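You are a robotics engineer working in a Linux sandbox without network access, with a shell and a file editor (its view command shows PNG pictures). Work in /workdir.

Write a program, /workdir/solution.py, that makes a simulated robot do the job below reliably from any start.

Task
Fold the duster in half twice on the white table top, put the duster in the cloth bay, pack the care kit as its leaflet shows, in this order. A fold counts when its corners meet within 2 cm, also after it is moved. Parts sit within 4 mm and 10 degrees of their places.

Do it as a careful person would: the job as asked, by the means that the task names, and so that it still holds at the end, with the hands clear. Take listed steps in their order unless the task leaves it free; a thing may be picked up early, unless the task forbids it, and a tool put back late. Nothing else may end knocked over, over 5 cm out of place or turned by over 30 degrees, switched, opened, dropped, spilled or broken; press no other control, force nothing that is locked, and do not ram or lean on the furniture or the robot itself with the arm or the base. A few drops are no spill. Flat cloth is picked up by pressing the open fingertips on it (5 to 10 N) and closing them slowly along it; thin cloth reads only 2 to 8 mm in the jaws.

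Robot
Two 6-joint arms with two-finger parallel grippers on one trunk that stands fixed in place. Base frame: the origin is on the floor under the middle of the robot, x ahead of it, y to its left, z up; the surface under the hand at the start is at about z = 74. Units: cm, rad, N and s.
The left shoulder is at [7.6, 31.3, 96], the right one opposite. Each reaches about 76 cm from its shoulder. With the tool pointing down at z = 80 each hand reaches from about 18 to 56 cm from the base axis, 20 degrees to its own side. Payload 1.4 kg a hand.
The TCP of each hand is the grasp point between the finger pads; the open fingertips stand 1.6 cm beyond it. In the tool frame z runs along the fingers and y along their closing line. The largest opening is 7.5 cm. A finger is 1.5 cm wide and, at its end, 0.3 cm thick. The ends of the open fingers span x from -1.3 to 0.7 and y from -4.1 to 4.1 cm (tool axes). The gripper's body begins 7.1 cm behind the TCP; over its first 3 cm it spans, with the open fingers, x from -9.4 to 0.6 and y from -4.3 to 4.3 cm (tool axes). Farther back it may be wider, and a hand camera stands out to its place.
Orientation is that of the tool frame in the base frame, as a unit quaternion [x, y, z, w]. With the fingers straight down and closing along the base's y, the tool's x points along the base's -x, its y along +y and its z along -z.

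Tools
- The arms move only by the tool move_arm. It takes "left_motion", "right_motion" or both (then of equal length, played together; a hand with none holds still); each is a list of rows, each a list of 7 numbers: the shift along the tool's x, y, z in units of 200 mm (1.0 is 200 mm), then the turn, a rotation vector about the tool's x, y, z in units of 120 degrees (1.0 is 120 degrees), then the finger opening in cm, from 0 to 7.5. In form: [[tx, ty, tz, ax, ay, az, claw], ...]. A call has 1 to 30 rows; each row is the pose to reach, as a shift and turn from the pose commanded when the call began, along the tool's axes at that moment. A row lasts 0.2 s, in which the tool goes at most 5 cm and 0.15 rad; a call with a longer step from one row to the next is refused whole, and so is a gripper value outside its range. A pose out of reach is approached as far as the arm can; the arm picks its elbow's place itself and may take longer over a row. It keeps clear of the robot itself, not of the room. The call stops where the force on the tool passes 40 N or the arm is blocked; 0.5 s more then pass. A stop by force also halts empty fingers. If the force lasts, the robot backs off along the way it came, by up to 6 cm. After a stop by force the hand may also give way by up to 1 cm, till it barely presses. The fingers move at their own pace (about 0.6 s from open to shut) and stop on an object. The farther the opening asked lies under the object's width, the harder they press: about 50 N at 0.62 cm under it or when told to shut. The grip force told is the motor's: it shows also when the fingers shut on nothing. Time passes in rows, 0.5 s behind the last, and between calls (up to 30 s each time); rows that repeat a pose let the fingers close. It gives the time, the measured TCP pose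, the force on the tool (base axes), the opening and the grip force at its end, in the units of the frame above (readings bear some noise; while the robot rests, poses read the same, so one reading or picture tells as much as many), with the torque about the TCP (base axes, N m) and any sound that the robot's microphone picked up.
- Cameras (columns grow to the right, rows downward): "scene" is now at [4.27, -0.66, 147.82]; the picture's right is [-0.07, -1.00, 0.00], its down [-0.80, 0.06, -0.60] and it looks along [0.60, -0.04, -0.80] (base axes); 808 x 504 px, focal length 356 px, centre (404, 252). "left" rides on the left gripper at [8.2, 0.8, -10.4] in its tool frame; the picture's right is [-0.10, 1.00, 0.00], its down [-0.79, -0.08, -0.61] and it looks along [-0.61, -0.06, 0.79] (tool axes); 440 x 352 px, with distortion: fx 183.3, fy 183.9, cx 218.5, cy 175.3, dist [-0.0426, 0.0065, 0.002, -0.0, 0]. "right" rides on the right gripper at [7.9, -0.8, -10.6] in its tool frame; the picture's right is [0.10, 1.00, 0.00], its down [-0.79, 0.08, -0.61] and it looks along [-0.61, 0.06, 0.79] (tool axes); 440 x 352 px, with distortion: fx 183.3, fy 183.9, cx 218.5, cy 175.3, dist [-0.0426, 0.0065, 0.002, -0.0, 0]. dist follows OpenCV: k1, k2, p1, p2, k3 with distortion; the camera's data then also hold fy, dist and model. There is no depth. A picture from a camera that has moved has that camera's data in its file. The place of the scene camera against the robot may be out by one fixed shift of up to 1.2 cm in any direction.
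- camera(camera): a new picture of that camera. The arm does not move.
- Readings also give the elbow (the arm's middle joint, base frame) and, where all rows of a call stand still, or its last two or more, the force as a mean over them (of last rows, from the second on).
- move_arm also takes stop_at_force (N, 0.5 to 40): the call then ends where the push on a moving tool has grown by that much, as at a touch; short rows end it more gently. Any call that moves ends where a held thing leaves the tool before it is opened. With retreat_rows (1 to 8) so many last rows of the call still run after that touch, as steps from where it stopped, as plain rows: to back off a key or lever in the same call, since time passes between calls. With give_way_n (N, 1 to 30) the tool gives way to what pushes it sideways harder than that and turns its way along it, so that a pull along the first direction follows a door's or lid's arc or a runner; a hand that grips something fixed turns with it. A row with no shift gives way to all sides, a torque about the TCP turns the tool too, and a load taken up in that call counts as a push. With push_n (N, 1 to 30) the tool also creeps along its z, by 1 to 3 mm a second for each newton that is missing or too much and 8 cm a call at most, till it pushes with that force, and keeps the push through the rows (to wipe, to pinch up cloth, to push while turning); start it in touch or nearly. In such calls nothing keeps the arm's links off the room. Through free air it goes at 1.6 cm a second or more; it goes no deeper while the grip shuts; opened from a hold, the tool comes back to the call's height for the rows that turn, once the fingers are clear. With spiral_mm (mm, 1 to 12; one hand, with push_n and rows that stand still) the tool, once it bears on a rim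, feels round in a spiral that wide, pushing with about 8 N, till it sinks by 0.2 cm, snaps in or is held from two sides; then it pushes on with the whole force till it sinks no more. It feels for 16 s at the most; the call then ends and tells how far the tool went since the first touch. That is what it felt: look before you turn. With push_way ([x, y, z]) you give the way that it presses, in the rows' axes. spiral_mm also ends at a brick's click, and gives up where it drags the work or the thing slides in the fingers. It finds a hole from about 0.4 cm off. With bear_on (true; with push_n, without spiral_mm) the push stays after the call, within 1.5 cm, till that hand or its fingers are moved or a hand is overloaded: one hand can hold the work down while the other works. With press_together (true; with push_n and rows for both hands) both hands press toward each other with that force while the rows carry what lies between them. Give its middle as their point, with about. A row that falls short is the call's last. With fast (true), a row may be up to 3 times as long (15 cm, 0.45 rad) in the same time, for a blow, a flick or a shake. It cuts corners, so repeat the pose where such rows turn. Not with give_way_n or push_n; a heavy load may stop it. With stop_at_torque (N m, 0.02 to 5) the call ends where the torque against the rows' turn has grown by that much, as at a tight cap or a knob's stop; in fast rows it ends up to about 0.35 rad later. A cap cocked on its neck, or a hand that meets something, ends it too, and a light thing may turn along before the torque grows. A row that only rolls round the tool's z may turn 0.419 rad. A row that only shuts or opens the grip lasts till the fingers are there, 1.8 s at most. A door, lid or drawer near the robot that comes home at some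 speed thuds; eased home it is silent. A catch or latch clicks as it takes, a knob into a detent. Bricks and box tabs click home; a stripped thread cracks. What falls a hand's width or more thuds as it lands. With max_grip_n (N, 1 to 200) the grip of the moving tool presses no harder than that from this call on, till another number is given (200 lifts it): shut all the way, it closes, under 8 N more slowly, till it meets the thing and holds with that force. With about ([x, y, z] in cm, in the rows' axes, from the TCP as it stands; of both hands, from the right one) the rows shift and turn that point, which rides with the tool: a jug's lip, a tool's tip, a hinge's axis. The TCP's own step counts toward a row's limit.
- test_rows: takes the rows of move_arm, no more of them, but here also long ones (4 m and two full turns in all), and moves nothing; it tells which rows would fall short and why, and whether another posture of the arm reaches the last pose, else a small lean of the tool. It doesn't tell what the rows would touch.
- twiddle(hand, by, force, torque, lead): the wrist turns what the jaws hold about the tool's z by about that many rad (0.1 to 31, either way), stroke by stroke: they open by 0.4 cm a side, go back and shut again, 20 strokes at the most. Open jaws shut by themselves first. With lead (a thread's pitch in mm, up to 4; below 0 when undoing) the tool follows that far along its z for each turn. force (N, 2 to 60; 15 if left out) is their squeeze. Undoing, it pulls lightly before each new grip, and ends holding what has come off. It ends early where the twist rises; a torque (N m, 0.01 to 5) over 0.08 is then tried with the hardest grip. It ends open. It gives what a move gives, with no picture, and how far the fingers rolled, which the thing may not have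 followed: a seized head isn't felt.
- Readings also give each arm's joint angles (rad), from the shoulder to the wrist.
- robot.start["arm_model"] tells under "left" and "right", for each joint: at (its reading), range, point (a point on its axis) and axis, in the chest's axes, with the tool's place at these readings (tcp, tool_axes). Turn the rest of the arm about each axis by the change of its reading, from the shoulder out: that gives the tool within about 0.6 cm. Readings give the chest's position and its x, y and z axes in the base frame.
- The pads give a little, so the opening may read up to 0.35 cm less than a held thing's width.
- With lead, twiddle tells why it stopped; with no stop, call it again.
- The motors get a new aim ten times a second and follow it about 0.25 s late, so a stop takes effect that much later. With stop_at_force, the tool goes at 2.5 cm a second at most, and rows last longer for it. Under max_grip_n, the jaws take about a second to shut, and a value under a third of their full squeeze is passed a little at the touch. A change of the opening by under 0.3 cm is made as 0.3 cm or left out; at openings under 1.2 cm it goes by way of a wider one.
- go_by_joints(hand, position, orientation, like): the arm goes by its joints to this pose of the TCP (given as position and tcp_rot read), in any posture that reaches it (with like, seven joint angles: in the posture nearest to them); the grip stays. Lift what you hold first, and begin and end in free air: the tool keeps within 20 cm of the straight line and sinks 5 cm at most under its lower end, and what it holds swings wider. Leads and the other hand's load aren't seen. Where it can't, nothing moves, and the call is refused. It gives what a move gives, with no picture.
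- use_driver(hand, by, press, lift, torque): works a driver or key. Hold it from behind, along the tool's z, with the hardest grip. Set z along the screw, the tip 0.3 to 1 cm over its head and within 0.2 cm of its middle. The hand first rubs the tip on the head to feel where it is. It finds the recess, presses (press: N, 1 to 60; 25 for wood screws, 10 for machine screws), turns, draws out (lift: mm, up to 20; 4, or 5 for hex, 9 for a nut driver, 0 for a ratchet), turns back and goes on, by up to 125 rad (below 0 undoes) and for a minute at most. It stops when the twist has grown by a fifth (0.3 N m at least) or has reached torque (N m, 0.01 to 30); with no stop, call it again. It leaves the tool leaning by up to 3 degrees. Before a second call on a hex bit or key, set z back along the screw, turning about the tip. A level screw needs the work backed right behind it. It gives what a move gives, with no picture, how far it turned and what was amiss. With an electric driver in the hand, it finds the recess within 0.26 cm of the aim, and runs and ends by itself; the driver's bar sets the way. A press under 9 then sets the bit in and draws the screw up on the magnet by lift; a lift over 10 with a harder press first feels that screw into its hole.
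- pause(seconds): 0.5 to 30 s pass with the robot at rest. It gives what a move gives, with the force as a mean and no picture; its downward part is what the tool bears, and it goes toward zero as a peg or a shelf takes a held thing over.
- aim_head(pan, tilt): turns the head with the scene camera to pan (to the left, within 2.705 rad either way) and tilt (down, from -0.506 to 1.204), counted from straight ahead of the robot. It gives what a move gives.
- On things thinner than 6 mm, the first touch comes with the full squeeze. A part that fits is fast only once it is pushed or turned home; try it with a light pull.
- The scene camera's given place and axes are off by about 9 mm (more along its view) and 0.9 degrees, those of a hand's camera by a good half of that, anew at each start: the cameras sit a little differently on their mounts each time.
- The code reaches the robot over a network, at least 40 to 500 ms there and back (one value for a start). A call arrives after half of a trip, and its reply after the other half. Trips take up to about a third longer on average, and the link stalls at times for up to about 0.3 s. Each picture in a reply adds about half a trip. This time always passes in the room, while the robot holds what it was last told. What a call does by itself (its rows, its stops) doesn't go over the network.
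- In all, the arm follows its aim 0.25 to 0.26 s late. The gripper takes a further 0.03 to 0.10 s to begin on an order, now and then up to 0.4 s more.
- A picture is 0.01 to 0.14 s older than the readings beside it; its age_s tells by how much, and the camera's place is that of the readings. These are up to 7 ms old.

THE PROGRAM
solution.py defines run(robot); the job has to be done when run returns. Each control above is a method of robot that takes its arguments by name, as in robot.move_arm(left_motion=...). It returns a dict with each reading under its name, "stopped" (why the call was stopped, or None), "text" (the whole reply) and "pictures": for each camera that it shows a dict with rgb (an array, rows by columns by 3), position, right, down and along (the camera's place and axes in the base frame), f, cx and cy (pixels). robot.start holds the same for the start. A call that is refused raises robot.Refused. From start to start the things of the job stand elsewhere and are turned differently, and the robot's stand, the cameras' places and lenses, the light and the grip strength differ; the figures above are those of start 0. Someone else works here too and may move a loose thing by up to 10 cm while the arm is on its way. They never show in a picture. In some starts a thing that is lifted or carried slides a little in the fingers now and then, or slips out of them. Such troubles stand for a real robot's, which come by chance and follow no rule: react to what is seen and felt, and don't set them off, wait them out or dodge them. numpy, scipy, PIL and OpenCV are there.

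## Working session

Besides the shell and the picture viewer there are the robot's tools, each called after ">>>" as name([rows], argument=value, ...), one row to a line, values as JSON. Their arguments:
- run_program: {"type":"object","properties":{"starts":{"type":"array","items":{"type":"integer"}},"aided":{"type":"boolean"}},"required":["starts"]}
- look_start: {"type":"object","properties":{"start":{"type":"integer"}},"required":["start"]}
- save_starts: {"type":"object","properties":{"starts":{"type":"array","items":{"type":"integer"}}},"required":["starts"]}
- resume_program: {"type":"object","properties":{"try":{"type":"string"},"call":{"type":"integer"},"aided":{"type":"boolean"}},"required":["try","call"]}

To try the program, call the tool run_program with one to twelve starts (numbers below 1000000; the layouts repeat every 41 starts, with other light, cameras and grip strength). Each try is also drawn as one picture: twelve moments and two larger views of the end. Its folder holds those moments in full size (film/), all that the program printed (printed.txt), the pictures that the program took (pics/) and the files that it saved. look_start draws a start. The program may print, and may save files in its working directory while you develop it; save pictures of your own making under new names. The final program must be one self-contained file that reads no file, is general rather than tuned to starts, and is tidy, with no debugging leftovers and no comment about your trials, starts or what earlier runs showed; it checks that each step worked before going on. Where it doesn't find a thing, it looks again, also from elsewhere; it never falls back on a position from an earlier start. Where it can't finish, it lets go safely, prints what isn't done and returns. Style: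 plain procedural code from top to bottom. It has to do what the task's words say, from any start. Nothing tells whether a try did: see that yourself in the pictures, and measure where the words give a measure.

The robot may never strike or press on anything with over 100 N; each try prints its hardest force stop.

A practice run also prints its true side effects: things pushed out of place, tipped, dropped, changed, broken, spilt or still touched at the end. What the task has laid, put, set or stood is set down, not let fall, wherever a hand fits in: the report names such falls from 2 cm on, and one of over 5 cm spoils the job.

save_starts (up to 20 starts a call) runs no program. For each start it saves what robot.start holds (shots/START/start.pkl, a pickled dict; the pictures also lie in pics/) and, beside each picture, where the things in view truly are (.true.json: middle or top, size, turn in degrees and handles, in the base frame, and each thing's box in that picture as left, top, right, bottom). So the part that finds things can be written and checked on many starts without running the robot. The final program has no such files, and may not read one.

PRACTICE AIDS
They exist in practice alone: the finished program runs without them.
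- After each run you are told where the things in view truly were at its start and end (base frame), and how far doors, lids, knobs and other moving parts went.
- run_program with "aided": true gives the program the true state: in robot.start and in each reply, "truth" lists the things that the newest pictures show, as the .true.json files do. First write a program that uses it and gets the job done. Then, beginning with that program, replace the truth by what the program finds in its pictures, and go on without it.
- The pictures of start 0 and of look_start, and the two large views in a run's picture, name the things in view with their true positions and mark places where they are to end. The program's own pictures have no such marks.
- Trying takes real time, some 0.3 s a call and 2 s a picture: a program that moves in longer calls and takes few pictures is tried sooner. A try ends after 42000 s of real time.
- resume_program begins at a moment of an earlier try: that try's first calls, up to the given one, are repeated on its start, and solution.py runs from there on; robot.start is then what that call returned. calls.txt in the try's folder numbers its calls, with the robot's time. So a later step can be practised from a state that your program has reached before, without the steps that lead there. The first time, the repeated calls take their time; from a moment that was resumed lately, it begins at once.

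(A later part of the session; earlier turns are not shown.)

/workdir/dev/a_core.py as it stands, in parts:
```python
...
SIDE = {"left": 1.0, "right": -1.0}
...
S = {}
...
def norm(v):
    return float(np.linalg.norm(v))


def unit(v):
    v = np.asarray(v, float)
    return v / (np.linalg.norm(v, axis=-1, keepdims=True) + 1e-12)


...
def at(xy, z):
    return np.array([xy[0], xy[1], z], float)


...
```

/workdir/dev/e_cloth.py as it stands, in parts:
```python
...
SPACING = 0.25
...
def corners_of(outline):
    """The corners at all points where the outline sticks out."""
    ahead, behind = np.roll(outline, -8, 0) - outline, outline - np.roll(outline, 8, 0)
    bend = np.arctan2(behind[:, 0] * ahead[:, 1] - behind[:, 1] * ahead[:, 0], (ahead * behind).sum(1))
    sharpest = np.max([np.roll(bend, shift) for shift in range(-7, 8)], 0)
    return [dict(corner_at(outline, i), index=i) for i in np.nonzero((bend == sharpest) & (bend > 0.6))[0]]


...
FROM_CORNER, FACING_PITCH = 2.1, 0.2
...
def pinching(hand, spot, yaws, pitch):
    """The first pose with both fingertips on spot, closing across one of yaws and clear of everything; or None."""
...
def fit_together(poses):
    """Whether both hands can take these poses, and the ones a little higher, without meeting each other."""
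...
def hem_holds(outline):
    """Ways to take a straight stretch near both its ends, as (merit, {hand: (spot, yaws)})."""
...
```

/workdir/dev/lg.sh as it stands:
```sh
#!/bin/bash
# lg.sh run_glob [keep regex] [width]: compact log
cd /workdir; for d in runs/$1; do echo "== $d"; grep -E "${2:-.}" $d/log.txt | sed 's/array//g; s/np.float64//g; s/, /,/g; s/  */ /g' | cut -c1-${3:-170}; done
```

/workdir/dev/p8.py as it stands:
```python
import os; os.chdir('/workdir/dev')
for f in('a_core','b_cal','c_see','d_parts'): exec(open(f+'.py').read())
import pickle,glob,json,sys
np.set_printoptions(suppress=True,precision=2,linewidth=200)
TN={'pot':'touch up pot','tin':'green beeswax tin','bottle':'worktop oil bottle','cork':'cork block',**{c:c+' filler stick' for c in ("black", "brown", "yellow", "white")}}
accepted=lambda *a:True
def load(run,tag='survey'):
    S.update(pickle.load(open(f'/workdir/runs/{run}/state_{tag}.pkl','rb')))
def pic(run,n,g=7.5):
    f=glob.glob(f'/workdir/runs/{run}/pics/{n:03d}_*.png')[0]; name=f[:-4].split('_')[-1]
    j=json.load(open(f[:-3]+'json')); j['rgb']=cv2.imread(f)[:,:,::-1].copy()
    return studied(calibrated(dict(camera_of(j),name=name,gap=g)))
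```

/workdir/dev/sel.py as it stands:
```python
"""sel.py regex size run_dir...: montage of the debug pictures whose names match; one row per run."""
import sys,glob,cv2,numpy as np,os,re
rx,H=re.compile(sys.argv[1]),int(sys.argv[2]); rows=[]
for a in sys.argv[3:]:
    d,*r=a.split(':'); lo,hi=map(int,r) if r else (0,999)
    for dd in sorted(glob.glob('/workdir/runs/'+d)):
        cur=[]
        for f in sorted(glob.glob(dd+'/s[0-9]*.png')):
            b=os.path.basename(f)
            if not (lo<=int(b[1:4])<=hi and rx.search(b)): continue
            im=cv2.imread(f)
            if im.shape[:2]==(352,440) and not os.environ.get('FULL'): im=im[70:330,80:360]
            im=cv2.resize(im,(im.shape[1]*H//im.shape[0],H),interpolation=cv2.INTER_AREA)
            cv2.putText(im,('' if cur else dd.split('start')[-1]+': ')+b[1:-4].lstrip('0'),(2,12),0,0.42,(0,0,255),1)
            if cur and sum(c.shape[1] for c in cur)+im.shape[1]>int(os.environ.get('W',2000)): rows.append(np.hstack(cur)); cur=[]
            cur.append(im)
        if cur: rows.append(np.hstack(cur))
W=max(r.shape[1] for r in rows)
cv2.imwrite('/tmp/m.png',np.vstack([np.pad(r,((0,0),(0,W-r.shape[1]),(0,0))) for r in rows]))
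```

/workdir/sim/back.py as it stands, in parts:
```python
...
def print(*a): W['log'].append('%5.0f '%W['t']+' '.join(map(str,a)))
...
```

```bash
mkdir -p /workdir/off; cd /workdir; cat > dev/q0.py <<'EOF'
"""offline: outlines from the saved top pictures"""
exec(open('/workdir/dev/p8.py').read())
import builtins
def top(*a,**k): pass
def keep(*a,**k): pass
def near_corner(*a): pass
exec(open('/workdir/dev/e_cloth.py').read())
def outline_from(f,zone,k=6):
    im=cv2.imread(f).astype(np.float32)+6
    w=np.median(im[20:260,20:280].reshape(-1,3)[np.ptp(im[20:260,20:280].reshape(-1,3),axis=1)<40],0)
    L=np.log(im/w); r=L[...,2]-L[...,1]; y=L[...,1]-L[...,0]
    m=np.uint8((r>.26)&(r<.75)&(y>.5))
    m=cv2.morphologyEx(m,cv2.MORPH_CLOSE,np.ones((3,3)))
    m=cv2.GaussianBlur(cv2.resize(np.float32(m),None,fx=4/3,fy=4/3),(0,0),1)>.45
    c=max(cv2.findContours(np.uint8(m),cv2.RETR_EXTERNAL,cv2.CHAIN_APPROX_NONE)[0],key=cv2.contourArea)[:,0]
    P=np.stack([zone[0]+38-c[:,1]/8,zone[1]+25-c[:,0]/8],1)
    if cv2.contourArea(np.float32(P),oriented=True)<0: P=P[::-1]
    P=sum(np.roll(P,s,0) for s in(-1,0,1))/3
    way=np.append(0,np.cumsum(np.linalg.norm(np.diff(P,axis=0),axis=1)))
    return np.stack([np.interp(np.arange(0,way[-1],SPACING),way,col) for col in P.T],1)
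def setup(run):
    load('073_start1','strip26')
    t=open(f'/workdir/runs/{run}/log.txt').read()
    z,tb=re.search(r'zone \[(.*?)\] \[(.*?)\]',t).groups()
    S['zone']=np.array(z.split(),float); S['table']=np.array(tb.split(),float)
    S['caddy']=(at(S['table']+[-12.9,-32.5],74),np.eye(3)); S['parts']={}
EOF
cat > dev/q1.py <<'EOF'
exec(open('/workdir/dev/q0.py').read())
for run,ns in (('073_start4',(16,28,31)),('073_start12',(14,17,20,23)),('073_start7',(14,37,40))):
    setup(run)
    for n in ns:
        o=outline_from(glob.glob(f'/workdir/runs/{run}/s{n-1:03d}_Tloop.png')[0],S['zone'])
        print(run,n,[(c['tip'].round(1),round(c['flaw'],1)) for c in corners_of(o)])
        for merit,hold in hem_holds(o):
            b=hold['left'][0]-hold['right'][0]
            pitch=max(FACING_PITCH,1.05-.045*norm(b))
            P={h:pinching(h,*hold[h],pitch) for h in SIDE}
            print('   %.1f'%merit,hold['left'][0],hold['right'][0],'%.1f %.2f'%(norm(b),unit(b)[1]),[P[h] is not None for h in SIDE], all(P.values()) and fit_together(P))
EOF
python3 dev/q1.py
```

```text
073_start4 16 [(array([49.,  5.]), 1.2), (array([46.2,  7. ]), 9.0), (array([45.7,  9.1]), 1.7), (array([42.5,  9.2]), 2.1), (array([39.5,  3.8]), 9.0), (array([ 26.3, -10.5]), 0.2), (array([ 40.1, -21.3]), 9.0), (array([ 44.9, -23.4]), 0.9)]
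   41.6 [ 42.87 -21.03] [46.72  3.47] 24.8 -0.99 [False, True] False
   36.8 [29.55 -9.69] [ 44.78 -20.21] 18.5 0.57 [True, True] False
   30.9 [39.82  0.75] [ 29.73 -10.7 ] 15.3 0.75 [True, True] True
   41.4 [ 43.1 -20.6] [46.58  3.73] 24.6 -0.99 [False, True] False
   36.5 [29.19 -9.37] [ 44.13 -19.92] 18.3 0.58 [True, True] False
073_start4 28 [(array([42.8, 10.5]), 1.0), (array([39.5,  9. ]), 1.1), (array([26.8, -4.4]), 0.2), (array([ 43. , -20.6]), 0.3)]
   37.1 [ 43.26 -14.79] [41.47  7.8 ] 22.7 -1.00 [False, True] False
   37.9 [30.15 -4.36] [ 43.28 -17.57] 18.6 0.71 [True, True] True
   27.9 [40.16  1.57] [30.11 -5.33] 12.2 0.57 [True, True] False
   20.1 [ 41.55 -17.4 ] [ 43.75 -13.41] 4.6 -0.88 [False, True] False
   38.0 [29.82 -4.  ] [ 42.92 -17.33] 18.7 0.71 [True, True] False
073_start4 31 [(array([50.9, 10.1]), 0.8), (array([46.9,  8.2]), 1.6), (array([43.4,  3.5]), 9.0), (array([34.1, -6.8]), 0.2), (array([ 51.1, -22.1]), 2.4), (array([ 51.8, -19.3]), 3.4)]
   37.7 [ 48.33 -15.2 ] [49.14  7.63] 22.8 -1.00 [False, True] False
   33.2 [37.5  -6.49] [ 49.9  -18.82] 17.5 0.71 [True, True] False
   24.5 [44.16 -2.  ] [37.38 -7.57] 8.8 0.63 [True, True] False
073_start12 14 [(array([45.6,  7. ]), 1.0), (array([42. ,  6.5]), 3.1), (array([39.8,  4. ]), 9.0), (array([ 26.8, -14.5]), 0.2), (array([ 43.3, -24. ]), 2.2), (array([ 45.3, -18.2]), 9.0)]
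   34.4 [45.5   4.62] [ 32.25 -10.2 ] 19.9 0.75 [True, True] True
   35.1 [ 43.7  -15.86] [42.75  4.72] 20.6 -1.00 [False, True] False
   28.4 [ 29.93 -13.06] [ 41.28 -18.7 ] 12.7 0.45 [True, True] False
   33.7 [40.23  0.77] [ 30.14 -14.13] 18.0 0.83 [True, True] True
073_start12 17 [(array([51.1, 10. ]), 0.9), (array([46.9, 10.1]), 1.5), (array([30.4, -8.7]), 0.1), (array([ 46.1, -21.7]), 1.4), (array([ 50. , -21.9]), 0.8)]
   38.1 [ 47.95 -16.13] [48.75  7.38] 23.5 -1.00 [False, True] False
   38.1 [33.64 -7.72] [ 49.31 -19.36] 19.5 0.60 [True, True] True
   34.4 [46.99  4.43] [33.8  -8.76] 18.7 0.71 [True, True] False
   39.2 [ 47.87 -19.63] [49.45  4.76] 24.4 -1.00 [False, True] False
073_start12 20 [(array([47.3,  8.2]), 0.7), (array([42.3,  8.1]), 0.8), (array([ 27.2, -10. ]), 0.2), (array([ 43.5, -22.8]), 1.7), (array([ 46.5, -23. ]), 1.2)]
   41.8 [ 44.96 -18.84] [45.28  5.81] 24.7 -1.00 [False, True] False
   37.5 [30.55 -8.97] [ 46.33 -20.54] 19.6 0.59 [True, True] True
   35.7 [43.1   1.52] [ 30.56 -10.11] 17.1 0.68 [True, True] False
   41.8 [ 44.58 -20.71] [45.71  3.92] 24.7 -1.00 [False, True] False
   38.2 [29.89 -8.57] [ 46.2  -20.63] 20.3 0.59 [True, True] True
073_start12 23 [(array([48.7,  3.8]), 9.0), (array([46.5,  9.7]), 1.7), (array([43.5, 10.1]), 3.2), (array([42.9,  7.1]), 1.0), (array([27.3, -7.7]), 0.2), (array([ 40.8, -20.9]), 1.9)]
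   36.1 [43.08  3.85] [30.2  -8.49] 17.8 0.69 [True, True] True
   31.8 [30.76 -6.91] [ 42.4  -17.96] 16.0 0.69 [True, True] True
   35.6 [43.28  3.9 ] [30.67 -7.95] 17.3 0.68 [True, True] True
073_start7 14 [(array([45.3, 11.6]), 1.1), (array([41.8, 12.1]), 1.2), (array([38. ,  6.2]), 9.0), (array([26.7, -3. ]), 0.2), (array([ 45.3, -20.3]), 1.1)]
   38.6 [ 42.38 -14.81] [42.9   9.49] 24.3 -1.00 [False, True] False
   38.8 [30.18 -3.06] [ 45.4  -17.03] 20.7 0.68 [True, True] True
   25.1 [37.8   0.72] [29.85 -4.08] 9.3 0.52 [True, True] False
   39.3 [ 43.07 -18.67] [43.2   6.24] 24.9 -1.00 [False, True] False
   38.3 [30.18 -3.06] [ 44.91 -16.82] 20.2 0.68 [True, True] True
073_start7 37 [(array([43.4,  9.4]), 2.0), (array([27.9, -6.6]), 1.4), (array([28.3, -9.7]), 1.7), (array([ 43.3, -19.6]), 0.8), (array([45.9,  2.4]), 1.8)]
   29.9 [ 41.49 -16.69] [41.   -1.51] 15.2 -1.00 [False, True] False
   28.5 [31.53 -8.61] [ 42.81 -16.4 ] 13.7 0.57 [True, True] False
073_start7 40 [(array([42.2,  9.5]), 0.9), (array([37.8,  9.8]), 0.9), (array([36. ,  5.1]), 9.0), (array([27.3, -7.3]), 1.3), (array([ 27.9, -10.2]), 1.7), (array([ 43.1, -19.6]), 0.6), (array([43.4, -7.9]), 9.0)]
   41.4 [ 40.94 -16.54] [40.11  7.05] 23.6 -1.00 [True, True] False
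   32.2 [40.18  6.48] [30.32 -8.  ] 17.5 0.83 [True, True] True
   41.4 [ 40.72 -17.34] [40.43  6.26] 23.6 -1.00 [False, True] False
   28.4 [30.87 -8.95] [ 41.98 -16.36] 13.4 0.55 [True, True] False
```

```bash
cd /workdir; W=1750 python3 dev/sel.py 'Thold|Tlaid' 288 073_start6:14:33; dev/lg.sh 073_start6 'HOLD|pinch|taut|edge|LOST|PLAY' 150 | head -50
```

```text
== runs/073_start6
 169.9 no edge 0 False
 169.9 HOLD 8.7 3
 194.5 pinch left [31.7 6.14] down [-0. 0.17 -0.06] got [-0.31 -0.14 -0.03] gap 0.23 (3,([-3.3, 0.3]))
 217.8 pinch right [37.09 -7.58] down [0.22 0.02 0.1 ] got [1.08 0.24 0.16] gap 0.29 (0,([-3.9, 2.9]))
 223.2 taut at 19.0 0.23 0.29 [(3,([ 4.2,-1.4])),(0,([8.8,4.2]))] ([[32.0,-5.9,74.1],[41.5,-10.4,74.1],[33.3,-4.5,76.0],[27.0,7.5,74.1]],0.21,81.2)
 224.2 PLAY None ['left hand out of reach,approached as far as the arm can: row 1 (row 1: the arm would meet the other arm; short by 0.4 cm and 0.017 
 246.3 no edge 1 False
 246.3 HOLD 34.3 5
 270.5 pinch left [37.17 9.91] down [-0.13 0.03 -0.11] got [-0.19 -0.05 -0.06] gap 0.18 (3,([-2.1, 1.1]))
 296.4 pinch right [37.07 -6.48] down [ 0.13 -0.03 0.29] got [0.54 0.12 0.34] gap 0.34 (0,([-1.1,-1.1]))
 300.9 PLAY None ['right hand out of reach,approached as far as the arm can: row 2 (row 2: the arm would meet the other arm; short by 0.5 cm and 0.07 
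 301.9 PLAY None ['right hand out of reach,approached as far as the arm can: row 1 (row 1: the arm would meet the other arm; short by 0.9 cm and 0.07 
 303.0 taut at 19.5 0.18 0.34 [(3,([12.4, 1.5])),(0,([11.3, 1.2]))] ([[34.8,-8.8,74.1],[40.9,-11.4,74.1],[37.3,-2.5,76.8],[35.3,10.9,74.7]],0.25,79.2)
 325.8 no edge 2 False
 325.8 HOLD 31.5 5
 347.5 pinch left [30.15 2.46] down [ 0.17 -0.12 -0.06] got [ 0.43 -0.48 -0.06] gap 0.2 (2,([-2.7,-0.3]))
 373.0 pinch right [36.03 -9.18] down [ 0.02 -0.03 0.1 ] got [-0.03 0.03 0.1 ] gap 0.2 (1,([-2.,-2.]))
 378.8 PLAY None ['left hand out of reach,approached as far as the arm can: row 2 (row 2: the arm would meet the other arm; short by 0.3 cm and 0.035 
 381.6 taut at 20.8 0.2 0.2 [(2,([ 5.7,-5.2])),(1,([10.1,-1. ]))] ([[42.4,-10.5,75.5],[32.9,-12.0,74.1],[28.5,4.6,75.9],[39.3,9.8,74.1]],0.42,77.8)
 405.4 no edge 3 False
 405.4 HOLD 38.9 5
 426.3 pinch left [30.33 4.39] down [-0.16 0.09 -0.04] got [ 0.05 -0.14 -0.05] gap 0.2 (3,([-2.5, 1. ]))
 450.9 PLAY stopped in row 12 (right hand): the held thing left the tool; the commanded pose is now the measured one []
 454.0 pinch right [ 33.06 -12.45] down [ 0.04 -0.02 0.05] got [1.06 0.42 0.09] gap 0.23 (0,([-1.7,-2.2]))
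 458.3 PLAY None ['left hand out of reach,approached as far as the arm can: row 2 (row 2: the arm would meet the other arm; short by 0.4 cm and 0.035 
 460.2 taut at 19.4 0.2 0.23 [(3,([ 4.9,-2.6])),(0,([ 9.2,-4.5]))] ([[31.9,-14.7,74.2],[43.4,-10.7,74.3],[43.1,12.3,74.1],[27.8,6.6,74.9]],0.52,78.0)
 487.9 no edge 4 False
 487.9 HOLD 44.9 5
 512.9 pinch left [30.42 7.93] down [-0. 0.16 -0.11] got [ 0.04 0.03 -0.07] gap 0.2 (2,([-2.3, 1.7]))
 539.0 pinch right [ 32.55 -15.01] down [ 0.02 -0.16 0.06] got [-0.06 -0.08 0.1 ] gap 0.25 (1,([-2.4,-0.7]))
 544.3 taut at 25.1 0.2 0.25 [(2,([ 5.7,-1.7])),(1,([ 5.8,-3.6]))] ([[43.7,-7.7,74.8],[29.2,-16.5,74.1],[28.6,10.4,75.3],[42.3,12.3,74.2]],0.59,78.3)
 568.4 no edge 5 None
 568.4 HOLD 32.3 5
 601.0 pinch left [29.8 8.75] down [-0.08 0.06 -0.06] got [ 0.06 -0.21 -0.04] gap 0.2 (3,([-2.8, 1.6]))
 624.5 pinch right [32.33 -8.54] down [-0.11 -0.04 0.18] got [0.09 0.06 0.19] gap 0.31 (0,([-2.8, 0.5]))
 628.4 PLAY None ['left hand out of reach,approached as far as the arm can: row 1 (row 1: the arm would meet the other arm; short by 0.6 cm and 0.052 
 629.3 PLAY None ['left hand out of reach,approached as far as the arm can: row 1 (row 1: the arm would meet the other arm; short by 1.3 cm and 0.105 
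 629.3 taut at 17.7 0.2 0.31 [(3,([4.4,3.6])),(0,([6. ,1.4]))] ([[28.8,-8.5,74.1],[47.4,-12.6,75.4],[44.7,15.4,74.1],[27.3,11.4,75.5]],0.63,78.5)
 652.0 no edge 6 False
 652.0 HOLD 39.7 5
 682.9 pinch left [30.32 6.76] down [-0.13 0.19 -0.08] got [-0.01 -0.07 -0.04] gap 0.2 (2,([0.9,1.4]))
 704.1 pinch right [ 31.64 -17.23] down [-0.15 -0.2 -0. ] got [-0.11 -0.1 -0.02] gap 0.0 (1,([-3.7, 2.1]))
 722.7 pinch right [ 31.64 -17.23] down [-0.11 -0.15 0.02] got [ 0.04 -0.07 0.01] gap 0.16 (1,([-3.9, 1.6]))
 727.9 taut at 26.4 0.2 0.16 [(2,([ 7.9,-3.3])),(1,([ 4.2,-2.5]))] ([[40.3,-6.9,74.1],[27.2,-16.2,74.1],[30.9,9.3,74.1],[38.8,11.1,74.2]],0.5,78.8)
 750.8 no edge 7 False
 750.8 HOLD 33.9 5
 774.8 pinch left [30.29 12.85] down [-0.04 0.03 -0.05] got [ 0.22 -0.01 -0.06] gap 0.2 (3,([-2.8, 2. ]))
 802.6 pinch right [29.9 -5.7] down [-0.07 -0.17 0.16] got [0.19 0.09 0.18] gap 0.25 (0,([-1.2, 0.8]))
 806.6 taut at 19.0 0.2 0.25 [(3,([5. ,5.9])),(0,([5.3,4.4]))] ([[28.2,-5.3,74.1],[43.5,-11.8,75.7],[38.2,15.4,74.3],[28.0,15.2,75.7]],0.56,78.8)
```

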